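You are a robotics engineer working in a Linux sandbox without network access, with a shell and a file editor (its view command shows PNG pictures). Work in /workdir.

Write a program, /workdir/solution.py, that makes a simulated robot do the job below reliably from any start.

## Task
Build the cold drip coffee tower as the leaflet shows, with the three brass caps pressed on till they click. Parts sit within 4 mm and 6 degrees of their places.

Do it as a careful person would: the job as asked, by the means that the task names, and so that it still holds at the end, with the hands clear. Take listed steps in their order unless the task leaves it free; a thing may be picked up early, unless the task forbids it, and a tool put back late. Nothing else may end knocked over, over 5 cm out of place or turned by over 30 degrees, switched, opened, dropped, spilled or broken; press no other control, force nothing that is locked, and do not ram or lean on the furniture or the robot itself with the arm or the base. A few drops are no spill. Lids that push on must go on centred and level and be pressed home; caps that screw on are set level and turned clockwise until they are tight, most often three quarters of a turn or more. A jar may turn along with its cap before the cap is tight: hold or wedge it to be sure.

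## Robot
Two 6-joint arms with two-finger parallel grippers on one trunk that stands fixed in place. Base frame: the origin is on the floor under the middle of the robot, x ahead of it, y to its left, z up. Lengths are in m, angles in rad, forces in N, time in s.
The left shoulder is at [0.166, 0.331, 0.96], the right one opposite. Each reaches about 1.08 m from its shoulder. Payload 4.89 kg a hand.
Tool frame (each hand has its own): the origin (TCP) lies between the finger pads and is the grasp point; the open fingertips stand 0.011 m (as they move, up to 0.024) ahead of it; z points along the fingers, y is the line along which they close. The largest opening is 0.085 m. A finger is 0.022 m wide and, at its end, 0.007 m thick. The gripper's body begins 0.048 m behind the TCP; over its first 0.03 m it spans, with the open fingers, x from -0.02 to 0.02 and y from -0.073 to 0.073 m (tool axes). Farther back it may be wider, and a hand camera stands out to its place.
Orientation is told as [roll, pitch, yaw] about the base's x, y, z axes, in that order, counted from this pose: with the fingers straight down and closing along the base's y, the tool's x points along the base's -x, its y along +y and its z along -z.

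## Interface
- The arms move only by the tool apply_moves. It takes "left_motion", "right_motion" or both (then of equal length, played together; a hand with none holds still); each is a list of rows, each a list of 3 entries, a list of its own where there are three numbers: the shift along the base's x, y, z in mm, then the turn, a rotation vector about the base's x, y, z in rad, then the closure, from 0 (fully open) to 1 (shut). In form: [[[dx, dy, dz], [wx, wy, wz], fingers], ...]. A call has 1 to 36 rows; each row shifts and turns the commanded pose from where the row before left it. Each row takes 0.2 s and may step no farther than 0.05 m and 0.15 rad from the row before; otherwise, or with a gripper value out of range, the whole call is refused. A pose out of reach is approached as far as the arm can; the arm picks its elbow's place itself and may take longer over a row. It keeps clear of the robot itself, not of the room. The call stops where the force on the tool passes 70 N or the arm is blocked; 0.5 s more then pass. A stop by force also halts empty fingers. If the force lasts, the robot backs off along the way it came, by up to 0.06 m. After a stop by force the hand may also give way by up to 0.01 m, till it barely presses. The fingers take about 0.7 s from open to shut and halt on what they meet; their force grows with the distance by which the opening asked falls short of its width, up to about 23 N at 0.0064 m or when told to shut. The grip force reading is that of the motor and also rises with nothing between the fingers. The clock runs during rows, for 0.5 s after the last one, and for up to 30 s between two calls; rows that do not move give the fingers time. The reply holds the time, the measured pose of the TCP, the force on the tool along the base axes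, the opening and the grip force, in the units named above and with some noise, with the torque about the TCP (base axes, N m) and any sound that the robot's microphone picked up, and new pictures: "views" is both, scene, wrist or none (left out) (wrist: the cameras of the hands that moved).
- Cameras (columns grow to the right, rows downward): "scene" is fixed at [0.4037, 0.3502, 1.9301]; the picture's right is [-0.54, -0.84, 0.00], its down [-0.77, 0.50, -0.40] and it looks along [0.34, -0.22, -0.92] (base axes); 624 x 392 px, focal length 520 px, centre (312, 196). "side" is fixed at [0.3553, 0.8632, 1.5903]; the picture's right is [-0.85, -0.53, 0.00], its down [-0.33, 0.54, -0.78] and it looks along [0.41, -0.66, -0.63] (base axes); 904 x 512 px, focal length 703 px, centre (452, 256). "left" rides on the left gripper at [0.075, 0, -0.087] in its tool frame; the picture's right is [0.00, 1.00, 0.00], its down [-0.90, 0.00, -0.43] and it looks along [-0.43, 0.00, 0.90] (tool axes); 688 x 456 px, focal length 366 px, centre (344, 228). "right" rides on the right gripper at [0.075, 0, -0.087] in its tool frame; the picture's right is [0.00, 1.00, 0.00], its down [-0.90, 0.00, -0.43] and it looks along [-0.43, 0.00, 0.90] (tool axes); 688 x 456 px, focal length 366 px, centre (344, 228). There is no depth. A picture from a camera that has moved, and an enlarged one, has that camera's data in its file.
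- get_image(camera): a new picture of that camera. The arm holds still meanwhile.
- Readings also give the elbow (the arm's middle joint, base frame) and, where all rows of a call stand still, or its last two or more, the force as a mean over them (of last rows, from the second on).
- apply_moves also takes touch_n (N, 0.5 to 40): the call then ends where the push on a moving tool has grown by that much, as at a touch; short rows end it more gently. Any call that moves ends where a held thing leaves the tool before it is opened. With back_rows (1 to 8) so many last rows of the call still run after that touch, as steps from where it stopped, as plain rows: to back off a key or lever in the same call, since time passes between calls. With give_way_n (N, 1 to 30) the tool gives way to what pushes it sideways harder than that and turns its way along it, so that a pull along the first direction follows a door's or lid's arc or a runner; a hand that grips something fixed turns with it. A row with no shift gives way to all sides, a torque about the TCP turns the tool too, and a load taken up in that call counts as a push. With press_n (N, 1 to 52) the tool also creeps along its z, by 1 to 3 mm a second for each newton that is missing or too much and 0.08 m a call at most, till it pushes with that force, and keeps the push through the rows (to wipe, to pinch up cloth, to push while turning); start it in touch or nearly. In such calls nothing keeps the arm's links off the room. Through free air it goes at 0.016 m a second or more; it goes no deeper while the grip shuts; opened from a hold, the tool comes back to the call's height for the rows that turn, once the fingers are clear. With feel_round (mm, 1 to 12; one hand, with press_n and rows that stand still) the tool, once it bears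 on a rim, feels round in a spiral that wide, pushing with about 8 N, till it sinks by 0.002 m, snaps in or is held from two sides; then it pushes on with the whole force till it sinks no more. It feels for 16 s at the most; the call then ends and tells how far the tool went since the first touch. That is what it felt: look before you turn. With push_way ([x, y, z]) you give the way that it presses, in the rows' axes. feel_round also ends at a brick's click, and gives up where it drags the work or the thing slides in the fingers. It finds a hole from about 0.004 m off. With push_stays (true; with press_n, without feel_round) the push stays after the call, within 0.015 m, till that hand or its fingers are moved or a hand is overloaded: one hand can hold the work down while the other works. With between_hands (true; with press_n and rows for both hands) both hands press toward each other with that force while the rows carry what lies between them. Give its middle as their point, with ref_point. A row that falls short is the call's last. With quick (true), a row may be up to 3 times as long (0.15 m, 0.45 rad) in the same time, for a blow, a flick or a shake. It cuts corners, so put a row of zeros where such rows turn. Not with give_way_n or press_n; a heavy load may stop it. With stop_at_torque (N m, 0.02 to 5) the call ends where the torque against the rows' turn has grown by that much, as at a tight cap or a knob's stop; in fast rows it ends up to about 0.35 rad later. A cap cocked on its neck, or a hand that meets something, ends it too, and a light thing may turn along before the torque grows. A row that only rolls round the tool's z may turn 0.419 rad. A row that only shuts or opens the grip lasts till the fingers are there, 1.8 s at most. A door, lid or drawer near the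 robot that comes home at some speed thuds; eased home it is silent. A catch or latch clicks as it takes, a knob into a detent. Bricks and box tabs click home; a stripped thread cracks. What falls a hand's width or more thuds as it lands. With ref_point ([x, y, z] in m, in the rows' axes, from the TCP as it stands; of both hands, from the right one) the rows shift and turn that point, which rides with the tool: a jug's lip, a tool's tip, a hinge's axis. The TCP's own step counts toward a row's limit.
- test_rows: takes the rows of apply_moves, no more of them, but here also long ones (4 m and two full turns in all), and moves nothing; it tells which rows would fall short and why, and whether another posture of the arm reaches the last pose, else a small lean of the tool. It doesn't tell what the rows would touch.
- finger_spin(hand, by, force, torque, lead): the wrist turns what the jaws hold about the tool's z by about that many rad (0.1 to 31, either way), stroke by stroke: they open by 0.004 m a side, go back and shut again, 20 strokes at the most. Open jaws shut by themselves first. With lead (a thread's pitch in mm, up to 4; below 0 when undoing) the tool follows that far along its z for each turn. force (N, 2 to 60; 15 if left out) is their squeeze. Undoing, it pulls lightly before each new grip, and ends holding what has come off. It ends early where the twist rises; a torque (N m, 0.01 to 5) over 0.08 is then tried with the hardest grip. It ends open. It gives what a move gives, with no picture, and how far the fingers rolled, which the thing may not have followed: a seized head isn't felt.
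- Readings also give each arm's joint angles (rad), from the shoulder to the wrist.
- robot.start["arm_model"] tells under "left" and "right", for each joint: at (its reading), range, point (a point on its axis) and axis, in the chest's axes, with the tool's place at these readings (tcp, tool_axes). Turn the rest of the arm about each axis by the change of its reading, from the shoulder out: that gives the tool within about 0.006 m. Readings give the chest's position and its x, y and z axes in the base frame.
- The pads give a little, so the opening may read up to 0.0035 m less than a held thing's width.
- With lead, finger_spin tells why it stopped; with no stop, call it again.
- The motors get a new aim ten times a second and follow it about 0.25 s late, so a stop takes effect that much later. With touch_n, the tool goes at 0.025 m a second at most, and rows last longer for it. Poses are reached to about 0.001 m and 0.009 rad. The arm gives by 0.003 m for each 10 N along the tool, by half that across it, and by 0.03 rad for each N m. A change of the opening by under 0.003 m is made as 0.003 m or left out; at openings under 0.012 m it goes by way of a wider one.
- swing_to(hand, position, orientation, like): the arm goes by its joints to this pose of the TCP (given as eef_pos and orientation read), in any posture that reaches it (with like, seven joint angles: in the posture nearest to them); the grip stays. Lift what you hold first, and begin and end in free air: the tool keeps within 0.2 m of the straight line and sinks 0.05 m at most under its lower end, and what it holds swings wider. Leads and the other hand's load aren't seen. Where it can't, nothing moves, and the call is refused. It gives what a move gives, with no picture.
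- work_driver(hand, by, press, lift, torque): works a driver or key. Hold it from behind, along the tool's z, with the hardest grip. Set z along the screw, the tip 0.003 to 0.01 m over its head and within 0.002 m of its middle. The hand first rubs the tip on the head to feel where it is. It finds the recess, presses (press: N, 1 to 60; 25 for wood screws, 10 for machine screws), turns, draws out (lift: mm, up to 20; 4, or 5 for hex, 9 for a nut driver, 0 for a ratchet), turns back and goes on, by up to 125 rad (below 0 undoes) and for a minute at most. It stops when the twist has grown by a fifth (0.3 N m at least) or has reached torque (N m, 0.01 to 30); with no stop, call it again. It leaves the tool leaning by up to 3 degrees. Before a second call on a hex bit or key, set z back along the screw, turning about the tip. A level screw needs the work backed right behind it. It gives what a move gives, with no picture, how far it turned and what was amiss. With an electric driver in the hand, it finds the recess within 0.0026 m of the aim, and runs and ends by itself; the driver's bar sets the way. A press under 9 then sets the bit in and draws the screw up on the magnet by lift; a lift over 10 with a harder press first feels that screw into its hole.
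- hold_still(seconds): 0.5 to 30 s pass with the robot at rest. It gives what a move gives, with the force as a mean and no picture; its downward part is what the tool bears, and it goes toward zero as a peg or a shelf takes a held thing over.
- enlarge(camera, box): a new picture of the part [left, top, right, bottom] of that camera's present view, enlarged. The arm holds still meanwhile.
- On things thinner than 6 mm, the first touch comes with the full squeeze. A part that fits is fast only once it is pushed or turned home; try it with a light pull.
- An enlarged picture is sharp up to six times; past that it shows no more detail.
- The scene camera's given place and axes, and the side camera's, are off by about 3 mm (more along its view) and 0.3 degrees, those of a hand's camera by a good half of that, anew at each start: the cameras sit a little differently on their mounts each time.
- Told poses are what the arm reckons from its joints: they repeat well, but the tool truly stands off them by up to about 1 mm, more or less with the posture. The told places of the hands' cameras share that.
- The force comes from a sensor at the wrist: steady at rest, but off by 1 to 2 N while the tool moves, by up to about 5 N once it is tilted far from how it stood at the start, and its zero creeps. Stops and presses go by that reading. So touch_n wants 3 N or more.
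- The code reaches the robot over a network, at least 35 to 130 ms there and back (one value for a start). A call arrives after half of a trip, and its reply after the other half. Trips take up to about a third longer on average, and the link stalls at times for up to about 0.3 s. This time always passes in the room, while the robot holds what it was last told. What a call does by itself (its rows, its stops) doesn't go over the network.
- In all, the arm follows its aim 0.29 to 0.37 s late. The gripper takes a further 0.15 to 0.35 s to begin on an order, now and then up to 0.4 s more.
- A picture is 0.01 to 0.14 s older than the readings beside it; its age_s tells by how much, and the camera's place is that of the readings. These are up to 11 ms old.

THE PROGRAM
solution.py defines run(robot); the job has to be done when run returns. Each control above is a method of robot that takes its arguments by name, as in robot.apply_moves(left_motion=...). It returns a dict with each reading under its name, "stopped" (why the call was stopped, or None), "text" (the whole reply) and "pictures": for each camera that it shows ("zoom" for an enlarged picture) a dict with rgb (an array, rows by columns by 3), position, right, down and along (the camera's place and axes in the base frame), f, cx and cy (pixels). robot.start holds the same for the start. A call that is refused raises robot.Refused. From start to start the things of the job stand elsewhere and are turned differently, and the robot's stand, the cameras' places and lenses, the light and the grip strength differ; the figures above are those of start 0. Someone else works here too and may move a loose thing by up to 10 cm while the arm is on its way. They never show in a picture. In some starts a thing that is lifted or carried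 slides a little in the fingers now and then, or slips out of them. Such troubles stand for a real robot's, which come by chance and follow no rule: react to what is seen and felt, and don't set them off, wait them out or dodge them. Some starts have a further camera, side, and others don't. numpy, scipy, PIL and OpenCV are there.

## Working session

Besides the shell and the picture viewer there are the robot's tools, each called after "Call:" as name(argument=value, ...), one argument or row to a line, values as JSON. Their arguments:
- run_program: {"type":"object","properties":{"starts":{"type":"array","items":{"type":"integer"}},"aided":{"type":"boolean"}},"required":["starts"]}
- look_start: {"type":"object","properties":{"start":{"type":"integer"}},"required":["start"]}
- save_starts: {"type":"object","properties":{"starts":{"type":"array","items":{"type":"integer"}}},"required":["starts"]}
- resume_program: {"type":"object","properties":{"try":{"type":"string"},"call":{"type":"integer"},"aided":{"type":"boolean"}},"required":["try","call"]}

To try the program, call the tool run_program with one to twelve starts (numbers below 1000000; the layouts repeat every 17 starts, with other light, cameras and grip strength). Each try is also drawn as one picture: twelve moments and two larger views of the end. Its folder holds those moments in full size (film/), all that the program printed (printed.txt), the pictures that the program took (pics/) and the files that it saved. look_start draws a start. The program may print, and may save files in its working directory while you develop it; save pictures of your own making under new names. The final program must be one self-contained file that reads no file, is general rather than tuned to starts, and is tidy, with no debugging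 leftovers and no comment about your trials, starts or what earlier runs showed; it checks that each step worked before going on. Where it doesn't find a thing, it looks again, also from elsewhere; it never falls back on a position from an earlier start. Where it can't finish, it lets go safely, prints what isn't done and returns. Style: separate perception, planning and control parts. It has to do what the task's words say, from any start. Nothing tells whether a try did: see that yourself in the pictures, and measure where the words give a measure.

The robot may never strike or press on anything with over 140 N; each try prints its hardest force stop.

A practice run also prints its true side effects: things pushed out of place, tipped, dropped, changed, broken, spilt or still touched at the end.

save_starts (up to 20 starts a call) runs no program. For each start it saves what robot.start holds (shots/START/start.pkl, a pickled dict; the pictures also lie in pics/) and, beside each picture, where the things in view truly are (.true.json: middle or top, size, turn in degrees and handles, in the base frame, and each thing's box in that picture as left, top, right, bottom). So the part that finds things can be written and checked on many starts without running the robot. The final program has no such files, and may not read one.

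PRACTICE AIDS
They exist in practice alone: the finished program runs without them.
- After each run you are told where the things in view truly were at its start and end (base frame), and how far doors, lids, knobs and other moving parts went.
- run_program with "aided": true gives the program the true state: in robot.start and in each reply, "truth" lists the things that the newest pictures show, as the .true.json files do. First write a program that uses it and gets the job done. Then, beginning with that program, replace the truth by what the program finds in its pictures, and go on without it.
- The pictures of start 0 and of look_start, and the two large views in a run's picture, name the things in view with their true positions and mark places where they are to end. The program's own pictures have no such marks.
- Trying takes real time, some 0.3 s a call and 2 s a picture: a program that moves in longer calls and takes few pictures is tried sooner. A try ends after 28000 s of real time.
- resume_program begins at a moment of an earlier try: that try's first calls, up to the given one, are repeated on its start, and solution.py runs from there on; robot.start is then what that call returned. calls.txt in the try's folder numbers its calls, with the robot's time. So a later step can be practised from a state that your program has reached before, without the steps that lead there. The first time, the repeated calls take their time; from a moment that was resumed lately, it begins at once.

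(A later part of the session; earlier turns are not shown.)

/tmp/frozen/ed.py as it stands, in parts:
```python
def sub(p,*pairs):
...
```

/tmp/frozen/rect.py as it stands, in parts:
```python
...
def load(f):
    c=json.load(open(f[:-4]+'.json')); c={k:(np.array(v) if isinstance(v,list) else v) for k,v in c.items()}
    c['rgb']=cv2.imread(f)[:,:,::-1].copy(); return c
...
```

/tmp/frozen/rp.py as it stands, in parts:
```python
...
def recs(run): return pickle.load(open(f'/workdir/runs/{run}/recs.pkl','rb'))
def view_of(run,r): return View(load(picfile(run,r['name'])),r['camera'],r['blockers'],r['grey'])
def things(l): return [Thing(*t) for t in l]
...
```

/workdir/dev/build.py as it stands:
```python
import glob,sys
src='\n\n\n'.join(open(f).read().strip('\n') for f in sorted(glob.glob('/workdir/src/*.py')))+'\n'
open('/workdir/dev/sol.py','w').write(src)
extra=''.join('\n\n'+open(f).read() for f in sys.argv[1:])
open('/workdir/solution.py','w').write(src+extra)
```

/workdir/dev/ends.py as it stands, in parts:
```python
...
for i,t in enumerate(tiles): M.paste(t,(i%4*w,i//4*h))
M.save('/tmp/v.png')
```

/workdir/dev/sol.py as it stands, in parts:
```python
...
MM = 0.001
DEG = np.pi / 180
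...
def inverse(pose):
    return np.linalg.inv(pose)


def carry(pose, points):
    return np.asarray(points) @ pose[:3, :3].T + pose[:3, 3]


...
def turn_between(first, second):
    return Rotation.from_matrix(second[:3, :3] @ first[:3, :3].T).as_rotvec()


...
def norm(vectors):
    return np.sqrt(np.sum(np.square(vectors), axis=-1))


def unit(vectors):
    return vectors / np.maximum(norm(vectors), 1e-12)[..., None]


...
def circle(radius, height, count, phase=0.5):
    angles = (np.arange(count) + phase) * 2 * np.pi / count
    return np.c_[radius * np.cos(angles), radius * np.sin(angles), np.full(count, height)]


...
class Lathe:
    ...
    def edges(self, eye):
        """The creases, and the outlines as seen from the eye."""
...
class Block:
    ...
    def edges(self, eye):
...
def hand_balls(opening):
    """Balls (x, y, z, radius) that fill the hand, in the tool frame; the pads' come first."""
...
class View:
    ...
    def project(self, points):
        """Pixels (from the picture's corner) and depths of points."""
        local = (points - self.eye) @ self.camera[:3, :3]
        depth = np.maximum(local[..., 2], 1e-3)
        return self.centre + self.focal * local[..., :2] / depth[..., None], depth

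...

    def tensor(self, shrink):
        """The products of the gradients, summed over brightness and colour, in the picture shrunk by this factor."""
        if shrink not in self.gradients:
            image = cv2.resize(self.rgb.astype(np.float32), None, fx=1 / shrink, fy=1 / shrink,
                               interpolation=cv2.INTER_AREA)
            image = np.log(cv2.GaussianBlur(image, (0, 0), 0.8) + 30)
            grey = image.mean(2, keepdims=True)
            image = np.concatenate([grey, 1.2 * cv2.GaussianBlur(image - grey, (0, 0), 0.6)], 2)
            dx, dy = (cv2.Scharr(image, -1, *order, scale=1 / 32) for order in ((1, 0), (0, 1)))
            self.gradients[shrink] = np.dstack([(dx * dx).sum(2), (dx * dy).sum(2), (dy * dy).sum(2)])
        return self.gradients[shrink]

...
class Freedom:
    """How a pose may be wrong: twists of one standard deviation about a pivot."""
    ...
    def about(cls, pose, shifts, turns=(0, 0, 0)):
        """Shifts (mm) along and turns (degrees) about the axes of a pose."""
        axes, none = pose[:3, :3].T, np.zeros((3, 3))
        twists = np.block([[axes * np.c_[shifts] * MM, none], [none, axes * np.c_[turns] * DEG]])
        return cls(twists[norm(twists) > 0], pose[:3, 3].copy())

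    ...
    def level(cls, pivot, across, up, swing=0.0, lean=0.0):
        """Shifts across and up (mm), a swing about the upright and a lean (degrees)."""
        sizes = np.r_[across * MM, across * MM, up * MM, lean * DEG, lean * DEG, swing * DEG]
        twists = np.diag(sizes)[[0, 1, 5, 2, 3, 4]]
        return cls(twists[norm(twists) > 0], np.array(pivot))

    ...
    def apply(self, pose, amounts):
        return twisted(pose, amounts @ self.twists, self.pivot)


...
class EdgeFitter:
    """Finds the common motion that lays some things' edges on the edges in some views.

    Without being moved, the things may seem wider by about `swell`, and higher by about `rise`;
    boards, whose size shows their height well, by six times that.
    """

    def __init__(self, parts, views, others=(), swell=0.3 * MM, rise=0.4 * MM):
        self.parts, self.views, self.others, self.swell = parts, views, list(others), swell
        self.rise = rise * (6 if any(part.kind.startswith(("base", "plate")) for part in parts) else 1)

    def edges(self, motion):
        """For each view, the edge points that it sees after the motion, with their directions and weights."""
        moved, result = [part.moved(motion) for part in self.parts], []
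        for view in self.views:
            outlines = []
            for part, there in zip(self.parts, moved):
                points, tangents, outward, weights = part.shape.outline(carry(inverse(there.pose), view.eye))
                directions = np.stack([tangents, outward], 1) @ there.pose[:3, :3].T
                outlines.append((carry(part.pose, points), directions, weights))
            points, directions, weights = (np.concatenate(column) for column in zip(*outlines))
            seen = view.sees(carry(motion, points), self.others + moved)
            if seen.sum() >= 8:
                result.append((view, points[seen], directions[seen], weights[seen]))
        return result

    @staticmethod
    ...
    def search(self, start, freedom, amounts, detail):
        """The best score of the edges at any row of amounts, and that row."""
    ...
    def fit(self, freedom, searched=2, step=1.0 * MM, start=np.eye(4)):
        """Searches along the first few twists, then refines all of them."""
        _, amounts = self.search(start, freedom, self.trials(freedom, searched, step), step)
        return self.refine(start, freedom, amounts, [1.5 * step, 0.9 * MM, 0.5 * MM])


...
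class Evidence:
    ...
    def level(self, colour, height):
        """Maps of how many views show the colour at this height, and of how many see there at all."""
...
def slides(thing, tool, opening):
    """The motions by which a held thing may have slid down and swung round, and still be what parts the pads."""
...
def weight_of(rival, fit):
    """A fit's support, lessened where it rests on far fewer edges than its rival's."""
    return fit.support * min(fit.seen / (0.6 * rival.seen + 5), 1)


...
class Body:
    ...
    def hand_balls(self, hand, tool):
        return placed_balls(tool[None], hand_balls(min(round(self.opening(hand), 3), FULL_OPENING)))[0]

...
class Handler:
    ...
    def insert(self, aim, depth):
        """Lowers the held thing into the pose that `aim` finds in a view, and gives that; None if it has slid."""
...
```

```bash
cd /workdir; cat dev/ed.py; python - <<'E'
import sys; sys.path.insert(0,'dev')
from ed import sub
sub('src/d_perception.py',
('''    boards, whose size shows their height well, by six times that.
    """

    def __init__(self, parts, views, others=(), swell=0.3 * MM, rise=0.4 * MM):
        self.parts, self.views, self.others, self.swell = parts, views, list(others), swell
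''','''    boards, whose size shows their height well, by six times that.
    With `shared`, edge points that fall together in the picture share one weight.
    """

    def __init__(self, parts, views, others=(), swell=0.3 * MM, rise=0.4 * MM, shared=False):
        self.parts, self.views, self.others, self.swell, self.shared = parts, views, list(others), swell, shared
'''),
('''            if seen.sum() >= 8:
                result.append((view, points[seen], directions[seen], weights[seen]))
''','''            if seen.sum() >= 8:
                crowds = view.crowds(carry(motion, points[seen])) if self.shared else 1
                result.append((view, points[seen], directions[seen], weights[seen] / crowds))
'''),
('''    def tensor(self, shrink):''','''    def crowds(self, points):
        """For each point, how many of them show within about a millimetre of it."""
        pixels, depth = self.project(points)
        return np.exp(-(norm(pixels[:, None] - pixels) * depth / (1.2 * MM * self.focal)) ** 2).sum(1)

    def tensor(self, shrink):'''))
E
python dev/build.py dev/dbg.py
cat > /tmp/h1.py <<'E'
import sys; sys.path.insert(0,'/workdir/dev')
from rp import *
import sol
from functools import partial
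def in_hand(thing, tool, opening, view, others, usual_support, shared):
    def freedom(slide, swing):
        twists = Freedom.about(tool, (slide, 0.3, slide), (0.3, swing, 0.3)).twists
        return Freedom(twists[[0, 2, 4, 1, 3, 5]], carry(tool, Z * 10 * MM))
    fitter, wide = EdgeFitter([thing], [view], others, rise=0, shared=shared), freedom(3.2, 3.5)
    kept = fitter.fit(freedom(0.7, 0.7), 3, 0.8 * MM)
    if kept.support > 0.85 * usual_support: return kept, None
    trials = fitter.trials(wide, 3, 2.5 * MM)
    starts = sorted(slides(thing, tool, opening), key=lambda start: -fitter.search(start, wide, trials, 2.5 * MM)[0])
    fits = [fitter.fit(wide, 3, 1.5 * MM, start) for start in [np.eye(4)] + starts[:12]]
    slid = fitter.fit(freedom(1.5, 1.5), 3, 0.8 * MM, max(fits, key=partial(weight_of, kept)).motion)
    return kept, slid
def cases(run,kinds=None):
    f=sorted(glob.glob(f'/workdir/runs/{run}/state*.pkl'))
    if not f or not os.path.exists(f'/workdir/runs/{run}/recs.pkl'): return
    s=pickle.load(open(f[0],'rb')); ill=None
    for r in recs(run):
        if r['tag']=='fit_illusion': ill=r
        if r['tag'] in('hand','SLID') and ill and (not kinds or r['parts'][0][0] in kinds):
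            hand=r['name'].rstrip('0123456789'); tool=r['camera']@inverse(s['mounts'][hand])
            B=carry(inverse(tool),r['blockers'][:,:3])
            op=min(np.arange(0,86)*MM,key=lambda o:np.abs(hand_balls(round(o,3))[:len(B),:3]-B).sum() if len(hand_balls(round(o,3)))-3==len(B) else 9)
            yield r,ill,tool,op
def usual(run,ill,shared):
    th=things(ill['parts'])[0]; view=view_of(run,ill); ray=unit(th.middle-view.eye)
    tw=np.r_[[np.r_[ray*2.5*MM,0,0,0]],Freedom.level(th.middle,0.2,0).twists]
    return EdgeFitter([th],[view],things(ill['others']),shared=shared).fit(Freedom(tw,th.middle),1,0.8*MM).support
def mv(m,th): return '%.1fmm %.0fdeg'%(norm(carry(m,th.middle)-th.middle)/MM,norm(turn_between(np.eye(4),m))/DEG)
if __name__=='__main__':
  part,parts=int(sys.argv[1]),int(sys.argv[2]); out=[]
  for run in sorted(os.path.basename(d) for d in glob.glob('/workdir/runs/02[3-8]_*'))[part::parts]:
    last=None
    for r,ill,tool,op in cases(run):
        try:
            th=things(r['parts'])[0]; view=view_of(run,r); oth=things(r['others'])
            if ill is not last: U=usual(run,ill,True); last=ill
        except Exception as e: continue
        kept,slid=in_hand(th,tool,op,view,oth,U,True)
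        new=slid is not None and weight_of(kept,slid)>kept.support+.1
        if r['tag']=='SLID' or slid is not None:
            print(run,r['name'],th.kind,r['tag'],mv(r['motion'],th),'| new',new,'U %.2f kept %.2f/%d'%(U,kept.support,kept.seen),mv(kept.motion,th),slid and 'slid %.2f/%d %s'%(slid.support,slid.seen,mv(slid.motion,th)),flush=True)
        if r['tag']=='SLID': U=(slid if new else kept).support
E
for k in 0 1; do OMP_NUM_THREADS=1 nohup python /tmp/h1.py $k 2 > /tmp/h1_$k.txt 2>&1 & done; sleep 100; cat /tmp/h1_?.txt | head -40
```

```text
def sub(p,*pairs):
    p='/workdir/'+p; s=open(p).read()
    for a,b in pairs:
        if isinstance(a,tuple):
            i=s.index(a[0]); j=s.index(a[1],i) if a[1] else len(s); s=s[:i]+b+s[j:]
        else:
            assert a in s,(p,a[:70]); s=s.replace(a,b)
    open(p,'w').write(s)
023_start17 left35 plate hand 0.5mm 0deg | new False U 0.96 kept 0.62/51 0.5mm 0deg slid 0.62/51 1.0mm 2deg
023_start17 left39 chamber hand 0.3mm 0deg | new False U 0.81 kept 0.67/175 0.3mm 0deg slid 0.70/175 0.7mm 0deg
023_start17 left40 chamber hand 0.3mm 0deg | new False U 0.81 kept 0.68/175 0.3mm 0deg slid 0.71/176 0.8mm 0deg
023_start17 right18 spreader hand 0.2mm 0deg | new False U 0.88 kept 0.74/66 0.2mm 0deg slid 0.75/66 0.6mm 0deg
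023_start17 left45 short post SLID 35.2mm 21deg | new True U 0.76 kept 0.13/74 0.2mm 0deg slid 0.31/99 76.0mm 6deg
023_start19 right13 funnel hand 0.4mm 0deg | new True U 0.57 kept 0.43/178 0.4mm 0deg slid 0.54/176 0.7mm 1deg
023_start19 right30 spreader SLID 3.1mm 2deg | new True U 0.88 kept 0.53/65 1.7mm 0deg slid 0.86/62 3.1mm 2deg
023_start19 right35 cap hand 1.4mm 0deg | new True U 0.31 kept 0.21/29 1.3mm 0deg slid 0.46/31 7.8mm 60deg
023_start19 right36 cap SLID 2.3mm 2deg | new True U 0.31 kept 0.09/29 0.3mm 0deg slid 0.35/29 4.3mm 59deg
023_start19 right41 cap hand 0.8mm 0deg | new False U 0.92 kept 0.70/30 0.8mm 0deg slid 0.70/31 1.1mm 1deg
023_start21 right9 funnel SLID 0.7mm 2deg | new False U 0.52 kept 0.44/172 0.2mm 0deg None
023_start21 left34 short post SLID 3.4mm 0deg | new True U 0.74 kept 0.55/90 0.3mm 0deg slid 0.74/93 3.4mm 0deg
023_start21 left35 short post SLID 2.4mm 0deg | new False U 0.74 kept 0.62/93 0.1mm 0deg slid 0.71/97 2.4mm 0deg
023_start21 left51 plate SLID 1.4mm 1deg | new True U 0.89 kept 0.66/57 1.0mm 0deg slid 0.84/58 1.4mm 1deg
023_start21 right34 cap hand 0.4mm 0deg | new False U 0.74 kept 0.63/37 0.3mm 0deg slid 0.64/36 1.1mm 0deg
023_start23 right19 cap hand 0.3mm 0deg | new False U 0.85 kept 0.72/30 0.3mm 0deg slid 0.75/31 0.6mm 3deg
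023_start23 left56 cap SLID 3.3mm 1deg | new True U 0.87 kept 0.49/44 2.7mm 0deg slid 0.72/46 3.3mm 1deg
023_start25 right18 chamber hand 0.1mm 0deg | new False U 0.82 kept 0.70/175 0.1mm 0deg slid 0.70/176 0.1mm 0deg
023_start25 right53 stopper hand 1.2mm 0deg | new False U 0.79 kept 0.62/96 1.1mm 0deg slid 0.67/96 1.2mm 1deg
023_start27 left60 cap SLID 4.6mm 10deg | new False U 0.75 kept 0.67/26 0.4mm 0deg None
023_start27 left61 cap hand 0.5mm 0deg | new True U 0.67 kept 0.55/21 0.7mm 0deg slid 0.76/22 1.2mm 2deg
025_start0 left26 long post hand 0.3mm 1deg | new True U 0.81 kept 0.67/87 0.5mm 0deg slid 0.87/86 1.3mm 1deg
025_start0 left61 short post SLID 4.8mm 7deg | new True U 0.42 kept 0.35/107 0.3mm 0deg slid 0.81/114 4.9mm 7deg
025_start0 left75 short post SLID 77.1mm 47deg | new True U 0.57 kept 0.32/105 0.5mm 0deg slid 0.57/94 6.0mm 14deg
025_start12 left43 plate SLID 0.9mm 1deg | new True U 0.94 kept 0.73/53 0.6mm 0deg slid 0.87/53 0.9mm 1deg
025_start12 left72 short post hand 1.1mm 0deg | new False U 0.84 kept 0.60/89 1.0mm 0deg slid 0.64/90 1.4mm 0deg
025_start12 left82 plate SLID 1.1mm 0deg | new True U 0.88 kept 0.65/65 0.9mm 0deg slid 0.75/66 1.1mm 0deg
025_start15 left45 sieve hand 0.3mm 1deg | new False U 0.81 kept 0.69/153 0.2mm 0deg slid 0.71/157 0.6mm 1deg
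025_start15 left46 sieve hand 0.3mm 1deg | new False U 0.81 kept 0.68/153 0.2mm 0deg slid 0.70/157 0.7mm 1deg
025_start15 left51 sieve hand 0.3mm 1deg | new False U 0.81 kept 0.66/156 0.3mm 1deg slid 0.75/158 1.2mm 2deg
025_start15 left53 sieve hand 0.3mm 1deg | new False U 0.81 kept 0.69/156 0.3mm 1deg slid 0.71/155 0.6mm 1deg
025_start15 left57 sieve hand 0.3mm 1deg | new False U 0.81 kept 0.67/154 0.2mm 0deg slid 0.70/156 0.4mm 1deg
025_start15 left60 sieve SLID 2.4mm 4deg | new True U 0.81 kept 0.37/157 0.6mm 1deg slid 0.80/151 2.5mm 4deg
025_start15 left66 sieve SLID 10.9mm 24deg | new True U 0.85 kept 0.18/154 0.3mm 0deg slid 0.54/146 10.2mm 23deg
025_start15 left84 sieve SLID 11.0mm 23deg | new True U 0.54 kept 0.12/142 0.2mm 0deg slid 0.79/155 10.9mm 23deg
025_start15 left107 sieve SLID 3.7mm 6deg | new True U 0.81 kept 0.34/155 0.2mm 0deg slid 0.71/145 3.8mm 6deg
025_start15 left117 sieve hand 0.1mm 1deg | new False U 0.84 kept 0.71/157 0.1mm 1deg slid 0.75/155 0.4mm 1deg
025_start15 left122 sieve hand 0.1mm 1deg | new False U 0.84 kept 0.70/156 0.1mm 1deg slid 0.75/155 0.7mm 1deg
025_start15 left125 sieve hand 0.1mm 1deg | new False U 0.84 kept 0.71/157 0.1mm 1deg slid 0.76/156 0.6mm 1deg
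025_start15 left132 sieve SLID 7.9mm 14deg | new True U 0.84 kept 0.27/153 0.6mm 0deg slid 0.71/139 7.9mm 14deg
```

```bash
cd /workdir; cp solution.py /tmp/solution_dev_keep.py; python - <<'E'
import json,glob
for f in sorted(glob.glob('runs/028_start51/pics/3[012]*_right.json')): print(f,json.load(open(f))['position'])
E
cat > solution.py <<'E'
import numpy as np
def run(robot):
    def show(tag,r):
        T=r.get('truth'); T=T['things'] if isinstance(T,dict) else T or []
        print(tag,r['t'],r['right_eef_pos'],r['right_orientation'],'F',r['right_force'],'w',r['right_grip_width'],[(t['name'],t['centre'],t['tilt']) for t in T if t['name']=='tower plate' and t['centre'][2]>1])
    c=1-44/85
    show('start',robot.start)
    show('still',robot.apply_moves(right_motion=[[[0,0,0],[0,0,0],1]],views='wrist'))
    show('open',robot.apply_moves(right_motion=[[[0,0,0],[0,0,0],c]]))
    show('open',robot.apply_moves(right_motion=[[[0,0,0],[0,0,0],c]]*2,views='wrist'))
    from scipy.spatial.transform import Rotation
    z=Rotation.from_euler('xyz',robot.start['right_orientation']).apply([0,0,-1])
    for k in range(6):
        show('back',robot.apply_moves(right_motion=[[(-z*2).tolist(),[0,0,0],c]]*2,views='wrist'))
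E
```

```text
(no output)
```

Call:
resume_program(
  try="028_start51",
  call=320,
  aided=true,
)

```text
start 51: the program ran to its end; ended at 845 s after 9 calls; force stops 0; side effects: drip shelf is still touched; picture: runs/029_start51/film.png
truly, at the start (base frame, m): tower base middle [0.841, 0.058, 0.757], turned -89.0 degrees; long post middle [0.775, 0.49, 0.831], turned -90.0 degrees; short post middle [0.775, 0.43, 0.816], turned -90.0 degrees; long post middle [0.835, 0.49, 0.831], turned -90.0 degrees; short post middle [0.835, 0.43, 0.816], turned -90.0 degrees; long post middle [0.895, 0.49, 0.831], turned -90.0 degrees; short post middle [0.895, 0.43, 0.816], turned -90.0 degrees; tower plate middle [0.75, 0.27, 0.771], turned -90.0 degrees; tower plate middle [0.96, 0.27, 0.771], turned 90.0 degrees; carafe middle [0.671, -0.061, 0.781], turned 166.0 degrees; drip funnel middle [0.95, -0.35, 0.808], turned -90.0 degrees; coffee chamber middle [0.783, -0.164, 0.78], turned -28.0 degrees; filter sieve middle [0.869, -0.29, 0.771], turned -26.0 degrees; drip spreader middle [0.8, -0.412, 0.752], turned 67.0 degrees; water globe middle [0.95, -0.165, 0.833], turned -90.0 degrees; globe stopper middle [0.643, -0.325, 0.749], turned -101.0 degrees
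truly, at the end (base frame, m): tower base middle [0.841, 0.058, 0.757], turned -89.0 degrees; long post middle [0.914, 0.06, 0.841], turned -120.0 degrees; short post middle [0.912, 0.061, 0.973], turned -119.0 degrees; long post middle [0.776, -0.013, 0.841], turned -80.0 degrees; short post middle [0.776, -0.013, 0.973], turned -123.0 degrees; long post middle [0.773, 0.127, 0.841], turned -70.0 degrees; short post middle [0.771, 0.127, 0.973], turned -114.0 degrees; tower plate middle [0.841, 0.058, 0.901], turned -88.0 degrees; tower plate middle [0.838, 0.06, 1.018], turned -88.0 degrees; carafe middle [0.843, 0.058, 0.801], turned -179.0 degrees; drip funnel middle [0.843, 0.059, 0.836], turned -36.0 degrees; coffee chamber middle [0.842, 0.058, 0.902], turned -12.0 degrees; filter sieve middle [0.842, 0.058, 0.923], turned -1.0 degrees; drip spreader middle [0.842, 0.059, 0.96], turned 107.0 degrees; water globe middle [0.95, -0.165, 0.833], turned -90.0 degrees; globe stopper middle [0.643, -0.325, 0.749], turned -101.0 degrees
start 834.2 [0.7552, 0.1268, 1.0355] [-3.011, -1.557, 3.009] F [2.6, -3.0, 0.4] w 0.0221 [('tower plate', [0.841, 0.059, 1.018], 0)]
still 835.2 [0.7551, 0.1268, 1.0357] [-2.641, -1.564, 2.639] F [2.7, -3.1, 1.2] w 0.0221 [('tower plate', [0.841, 0.059, 1.018], 0)]
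open 836.8 [0.7556, 0.1261, 1.0356] [-2.834, -1.563, 2.833] F [2.9, -4.6, 1.3] w 0.0437 [('tower plate', [0.839, 0.06, 1.018], 0)]
open 837.9 [0.7556, 0.1261, 1.0356] [-2.815, -1.564, 2.812] F [2.9, -4.4, 1.0] w 0.0437 [('tower plate', [0.839, 0.06, 1.018], 0)]
back 839.2 [0.7517, 0.1267, 1.0354] [-2.92, -1.564, 2.918] F [3.5, -4.2, 0.9] w 0.0437 [('tower plate', [0.839, 0.06, 1.018], 0)]
back 840.4 [0.7479, 0.127, 1.0352] [-2.48, -1.564, 2.478] F [3.1, -3.6, -0.8] w 0.0437 [('tower plate', [0.84, 0.059, 1.018], 0)]
back 841.5 [0.7439, 0.1266, 1.0353] [-2.585, -1.562, 2.585] F [3.6, -3.7, 1.2] w 0.0437 [('tower plate', [0.839, 0.06, 1.018], 0)]
back 842.7 [0.7402, 0.1267, 1.0352] [-2.314, -1.567, 2.314] F [3.5, -3.8, 0.7] w 0.0437 [('tower plate', [0.838, 0.06, 1.018], 0)]
back 843.9 [0.7359, 0.1266, 1.0356] [-2.299, -1.567, 2.299] F [3.9, -3.7, 1.6] w 0.0437 [('tower plate', [0.838, 0.06, 1.018], 0)]
back 845.0 [0.732, 0.1265, 1.0353] [-2.327, -1.567, 2.327] F [3.6, -3.7, 0.6] w 0.0437 [('tower plate', [0.838, 0.06, 1.018], 0)]
```

```bash
cd /workdir; cp /tmp/solution_dev_keep.py solution.py; pgrep -f h1.py; cat /tmp/h1_?.txt | wc -l; cat /tmp/h1_?.txt | awk '($4=="SLID"||$5=="SLID") || /new True/' | sort | cut -c1-150
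```

```text
194
023_start17 left45 short post SLID 35.2mm 21deg | new True U 0.76 kept 0.13/74 0.2mm 0deg slid 0.31/99 76.0mm 6deg
023_start19 right13 funnel hand 0.4mm 0deg | new True U 0.57 kept 0.43/178 0.4mm 0deg slid 0.54/176 0.7mm 1deg
023_start19 right30 spreader SLID 3.1mm 2deg | new True U 0.88 kept 0.53/65 1.7mm 0deg slid 0.86/62 3.1mm 2deg
023_start19 right35 cap hand 1.4mm 0deg | new True U 0.31 kept 0.21/29 1.3mm 0deg slid 0.46/31 7.8mm 60deg
023_start19 right36 cap SLID 2.3mm 2deg | new True U 0.31 kept 0.09/29 0.3mm 0deg slid 0.35/29 4.3mm 59deg
023_start21 left34 short post SLID 3.4mm 0deg | new True U 0.74 kept 0.55/90 0.3mm 0deg slid 0.74/93 3.4mm 0deg
023_start21 left35 short post SLID 2.4mm 0deg | new False U 0.74 kept 0.62/93 0.1mm 0deg slid 0.71/97 2.4mm 0deg
023_start21 left51 plate SLID 1.4mm 1deg | new True U 0.89 kept 0.66/57 1.0mm 0deg slid 0.84/58 1.4mm 1deg
023_start21 right9 funnel SLID 0.7mm 2deg | new False U 0.52 kept 0.44/172 0.2mm 0deg None
023_start22 left60 plate SLID 1.5mm 1deg | new True U 0.91 kept 0.70/58 0.7mm 0deg slid 0.97/58 1.5mm 1deg
023_start23 left56 cap SLID 3.3mm 1deg | new True U 0.87 kept 0.49/44 2.7mm 0deg slid 0.72/46 3.3mm 1deg
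023_start24 right42 plate SLID 7.2mm 0deg | new True U 0.91 kept 0.08/55 0.4mm 0deg slid 0.76/61 7.1mm 1deg
023_start26 left61 plate SLID 1.4mm 1deg | new True U 0.89 kept 0.62/63 0.9mm 0deg slid 0.83/63 1.4mm 1deg
023_start27 left60 cap SLID 4.6mm 10deg | new False U 0.75 kept 0.67/26 0.4mm 0deg None
023_start27 left61 cap hand 0.5mm 0deg | new True U 0.67 kept 0.55/21 0.7mm 0deg slid 0.76/22 1.2mm 2deg
023_start28 left57 plate SLID 4.4mm 0deg | new True U 0.93 kept 0.56/56 2.9mm 2deg slid 0.86/58 4.4mm 1deg
025_start0 left26 long post hand 0.3mm 1deg | new True U 0.81 kept 0.67/87 0.5mm 0deg slid 0.87/86 1.3mm 1deg
025_start0 left61 short post SLID 4.8mm 7deg | new True U 0.42 kept 0.35/107 0.3mm 0deg slid 0.81/114 4.9mm 7deg
025_start0 left75 short post SLID 77.1mm 47deg | new True U 0.57 kept 0.32/105 0.5mm 0deg slid 0.57/94 6.0mm 14deg
025_start12 left43 plate SLID 0.9mm 1deg | new True U 0.94 kept 0.73/53 0.6mm 0deg slid 0.87/53 0.9mm 1deg
025_start12 left82 plate SLID 1.1mm 0deg | new True U 0.88 kept 0.65/65 0.9mm 0deg slid 0.75/66 1.1mm 0deg
025_start13 left59 cap hand 0.5mm 0deg | new True U 0.77 kept 0.58/38 0.4mm 0deg slid 0.76/37 2.2mm 0deg
025_start13 right18 chamber hand 0.4mm 0deg | new True U 0.73 kept 0.51/183 0.4mm 0deg slid 0.64/181 1.2mm 2deg
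025_start15 left107 sieve SLID 3.7mm 6deg | new True U 0.81 kept 0.34/155 0.2mm 0deg slid 0.71/145 3.8mm 6deg
025_start15 left132 sieve SLID 7.9mm 14deg | new True U 0.84 kept 0.27/153 0.6mm 0deg slid 0.71/139 7.9mm 14deg
025_start15 left139 sieve SLID 0.8mm 4deg | new True U 0.86 kept 0.47/158 1.0mm 1deg slid 0.72/154 0.8mm 4deg
025_start15 left140 sieve SLID 1.6mm 4deg | new True U 0.72 kept 0.46/160 1.4mm 1deg slid 0.70/153 1.5mm 4deg
025_start15 left156 sieve SLID 13.2mm 28deg | new True U 0.70 kept 0.17/152 0.2mm 0deg slid 0.71/142 13.3mm 29deg
025_start15 left221 plate SLID 1.2mm 1deg | new True U 0.98 kept 0.79/69 1.2mm 1deg slid 0.95/70 1.2mm 1deg
025_start15 left60 sieve SLID 2.4mm 4deg | new True U 0.81 kept 0.37/157 0.6mm 1deg slid 0.80/151 2.5mm 4deg
025_start15 left66 sieve SLID 10.9mm 24deg | new True U 0.85 kept 0.18/154 0.3mm 0deg slid 0.54/146 10.2mm 23deg
025_start15 left84 sieve SLID 11.0mm 23deg | new True U 0.54 kept 0.12/142 0.2mm 0deg slid 0.79/155 10.9mm 23deg
025_start15 right39 cap SLID 4.9mm 15deg | new False U 0.83 kept 0.72/36 0.4mm 0deg None
025_start2 left65 plate SLID 1.4mm 1deg | new True U 0.93 kept 0.77/51 1.2mm 0deg slid 0.89/50 1.4mm 1deg
025_start4 left60 short post SLID 3.8mm 1deg | new True U 0.82 kept 0.53/91 0.1mm 0deg slid 0.81/94 3.8mm 1deg
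025_start6 right23 cap hand 1.1mm 0deg | new True U 0.84 kept 0.52/29 0.8mm 0deg slid 0.66/29 3.2mm 2deg
025_start9 left59 plate SLID 1.2mm 0deg | new False U 0.86 kept 0.73/64 0.9mm 0deg None
026_start29 left75 plate hand 1.8mm 1deg | new True U 0.92 kept 0.56/67 1.8mm 1deg slid 0.66/71 2.2mm 1deg
026_start29 left76 plate hand 2.3mm 1deg | new True U 0.92 kept 0.65/71 2.3mm 1deg slid 0.75/73 2.3mm 1deg
026_start29 right84 globe hand 0.6mm 0deg | new True U 0.51 kept 0.35/214 0.5mm 0deg slid 0.48/215 1.9mm 1deg
026_start29 right85 globe SLID 2.0mm 1deg | new True U 0.51 kept 0.34/214 0.3mm 0deg slid 0.51/216 1.9mm 1deg
026_start30 left67 cap SLID 1.3mm 1deg | new False U 0.78 kept 0.62/39 0.2mm 0deg slid 0.72/38 1.1mm 1deg
026_start30 right11 carafe SLID 9.7mm 1deg | new False U 0.44 kept 0.33/149 0.3mm 0deg slid 0.40/149 9.7mm 1deg
026_start32 left25 long post hand 0.1mm 0deg | new True U 0.84 kept 0.69/87 0.4mm 0deg slid 0.82/86 0.9mm 1deg
026_start32 left63 plate SLID 1.2mm 1deg | new True U 0.98 kept 0.78/70 1.1mm 1deg slid 0.94/71 1.2mm 1deg
026_start32 left73 globe SLID 2.8mm 1deg | new True U 0.48 kept 0.32/212 0.5mm 0deg slid 0.59/216 2.8mm 1deg
026_start33 left50 long post SLID 35.6mm 0deg | new True U 0.83 kept 0.57/82 0.1mm 0deg slid 0.85/133 35.7mm 0deg
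026_start33 left68 sieve SLID 3.7mm 4deg | new True U 0.81 kept 0.36/156 0.7mm 1deg slid 0.79/146 3.6mm 4deg
026_start33 right69 cap hand 0.0mm 0deg | new True U 0.82 kept 0.69/50 0.1mm 0deg slid 0.82/50 0.2mm 1deg
026_start34 left45 plate SLID 1.2mm 1deg | new True U 0.97 kept 0.79/53 0.6mm 0deg slid 0.95/53 1.2mm 1deg
026_start35 left81 short post SLID 17.1mm 1deg | new True U 0.73 kept 0.48/88 0.1mm 0deg slid 0.66/101 17.0mm 1deg
026_start35 left83 short post hand 0.9mm 0deg | new True U 0.66 kept 0.56/100 0.7mm 0deg slid 0.73/100 3.2mm 1deg
026_start35 right19 chamber SLID 16.3mm 30deg | new True U 0.81 kept 0.06/186 0.1mm 0deg slid 0.44/134 16.4mm 30deg
027_start37 left50 short post SLID 2.9mm 1deg | new True U 0.82 kept 0.62/88 0.6mm 0deg slid 0.76/89 2.9mm 1deg
027_start38 left51 plate SLID 1.5mm 1deg | new True U 0.99 kept 0.72/58 1.3mm 0deg slid 0.95/57 1.5mm 1deg
027_start38 right29 cap SLID 2.3mm 0deg | new False U 0.81 kept 0.65/38 0.5mm 0deg slid 0.75/37 2.2mm 0deg
027_start39 left60 plate hand 1.5mm 1deg | new True U 0.96 kept 0.77/57 1.5mm 1deg slid 0.96/58 1.7mm 1deg
027_start39 left61 plate SLID 1.8mm 1deg | new True U 0.96 kept 0.64/57 1.2mm 0deg slid 0.90/57 1.8mm 1deg
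027_start40 left9 long post SLID 3.2mm 0deg | new False U 0.76 kept 0.66/130 0.6mm 0deg None
027_start41 left25 short post SLID 58.7mm 46deg | new True U 0.81 kept 0.06/68 0.1mm 0deg slid 0.65/80 62.5mm 46deg
027_start42 left61 plate SLID 12.5mm 1deg | new True U 0.97 kept 0.18/52 0.3mm 0deg slid 0.90/67 12.5mm 1deg
027_start42 right42 cap hand 2.2mm 0deg | new True U 0.85 kept 0.67/50 2.2mm 0deg slid 0.79/50 2.6mm 0deg
027_start43 left102 plate SLID 4.8mm 3deg | new True U 0.46 kept 0.25/68 1.5mm 1deg slid 0.55/80 4.9mm 3deg
027_start43 left50 short post SLID 5.0mm 1deg | new True U 0.68 kept 0.54/92 0.5mm 0deg slid 0.65/98 10.3mm 1deg
027_start44 left25 plate hand 0.7mm 0deg | new True U 0.96 kept 0.80/54 0.7mm 0deg slid 0.91/56 1.2mm 1deg
027_start46 left26 plate SLID 1.2mm 1deg | new True U 0.99 kept 0.80/53 0.7mm 0deg slid 0.92/53 1.2mm 1deg
027_start46 left51 plate SLID 1.6mm 1deg | new True U 0.90 kept 0.66/68 1.1mm 0deg slid 0.87/68 1.6mm 1deg
027_start47 right15 chamber SLID 6.6mm 1deg | new True U 0.76 kept 0.17/170 1.0mm 0deg slid 0.80/177 6.6mm 1deg
027_start48 right31 cap SLID 9.5mm 42deg | new True U 0.76 kept 0.51/27 0.2mm 0deg slid 0.71/26 1.2mm 2deg
027_start48 right39 cap hand 0.3mm 0deg | new True U 0.53 kept 0.41/32 0.3mm 0deg slid 0.52/31 5.7mm 15deg
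027_start48 right40 cap SLID 8.9mm 31deg | new True U 0.53 kept 0.40/32 0.2mm 0deg slid 0.56/32 7.8mm 13deg
027_start48 right41 cap SLID 0.2mm 2deg | new False U 0.56 kept 0.61/30 0.4mm 0deg None
028_start49 left30 plate SLID 1.0mm 0deg | new True U 0.97 kept 0.81/51 0.8mm 0deg slid 0.92/51 1.0mm 0deg
028_start49 left79 globe hand 0.5mm 0deg | new True U 0.51 kept 0.41/212 0.3mm 0deg slid 0.53/212 1.2mm 0deg
028_start50 left31 plate SLID 1.3mm 1deg | new True U 0.99 kept 0.81/53 0.8mm 0deg slid 0.96/53 1.3mm 1deg
028_start50 right34 globe SLID 2.9mm 0deg | new True U 0.58 kept 0.29/215 0.6mm 0deg slid 0.54/216 2.9mm 0deg
028_start51 left35 plate SLID 1.6mm 1deg | new True U 0.96 kept 0.78/54 1.0mm 0deg slid 0.91/55 1.6mm 1deg
028_start53 left25 plate SLID 0.9mm 0deg | new True U 0.96 kept 0.64/54 0.6mm 0deg slid 0.90/54 0.9mm 0deg
028_start54 left24 long post SLID 32.6mm 8deg | new True U 0.80 kept 0.14/92 0.1mm 0deg slid 0.69/136 32.6mm 8deg
028_start54 left25 long post SLID 3.4mm 5deg | new True U 0.69 kept 0.14/132 0.2mm 0deg slid 0.81/130 3.4mm 5deg
028_start54 left32 plate SLID 1.5mm 1deg | new True U 0.93 kept 0.78/54 1.0mm 0deg slid 0.93/54 1.5mm 1deg
028_start54 left52 short post SLID 38.5mm 1deg | new True U 0.76 kept 0.48/87 0.1mm 0deg slid 0.76/141 38.6mm 1deg
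028_start55 left51 plate SLID 2.0mm 1deg | new True U 0.95 kept 0.65/68 1.7mm 0deg slid 0.97/70 2.0mm 1deg
028_start57 left51 plate SLID 1.3mm 1deg | new True U 0.86 kept 0.59/59 0.9mm 0deg slid 0.90/58 1.3mm 1deg
028_start59 left13 long post SLID 17.5mm 0deg | new True U 0.84 kept 0.57/81 0.0mm 0deg slid 0.82/109 17.5mm 0deg
028_start59 right30 cap SLID 11.9mm 21deg | new False U 0.91 kept 0.70/26 0.2mm 0deg slid 0.74/26 0.2mm 1deg
028_start59 right31 cap hand 0.1mm 0deg | new True U 0.70 kept 0.45/21 0.1mm 0deg slid 0.72/31 6.6mm 29deg
028_start60 left30 plate SLID 3.3mm 0deg | new True U 0.97 kept 0.70/56 2.6mm 0deg slid 0.87/57 3.3mm 0deg
028_start60 left61 plate SLID 1.4mm 0deg | new True U 0.85 kept 0.64/72 1.0mm 0deg slid 0.80/71 1.4mm 0deg
```

```bash
cd /workdir; cat > /tmp/h2.py <<'E'
import sys; sys.path.insert(0,'/tmp'); from h1 import *
T=[]
for run,n in [('023_start17','left45'),('025_start0','left75'),('023_start19','right35'),('027_start43','left50'),('026_start30','right11'),('027_start48','right40')]:
    for r,ill,tool,op in cases(run):
        if r['name']==n:
            th=things(r['parts'])[0]; v=view_of(run,r); oth=things(r['others'])
            kept,slid=in_hand(th,tool,op,v,oth,9,True)
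            im=(255*(v.rgb/255.)**.6).astype(np.uint8)
            for m,col in ((r['motion'],(255,0,0)),(slid.motion,(0,255,0))):
                for view,p,d,w in EdgeFitter([th],[v],oth).edges(m):
                    for q in v.project(carry(m,p))[0]: cv2.circle(im,tuple(map(int,q)),1,col,-1)
            T.append(im[::-1,::-1][:,120:570])
cv2.imwrite('/tmp/v.png',np.vstack([np.hstack(T[:3]),np.hstack(T[3:])])[...,::-1])
E
python /tmp/h2.py
```

```text
(no output)
```

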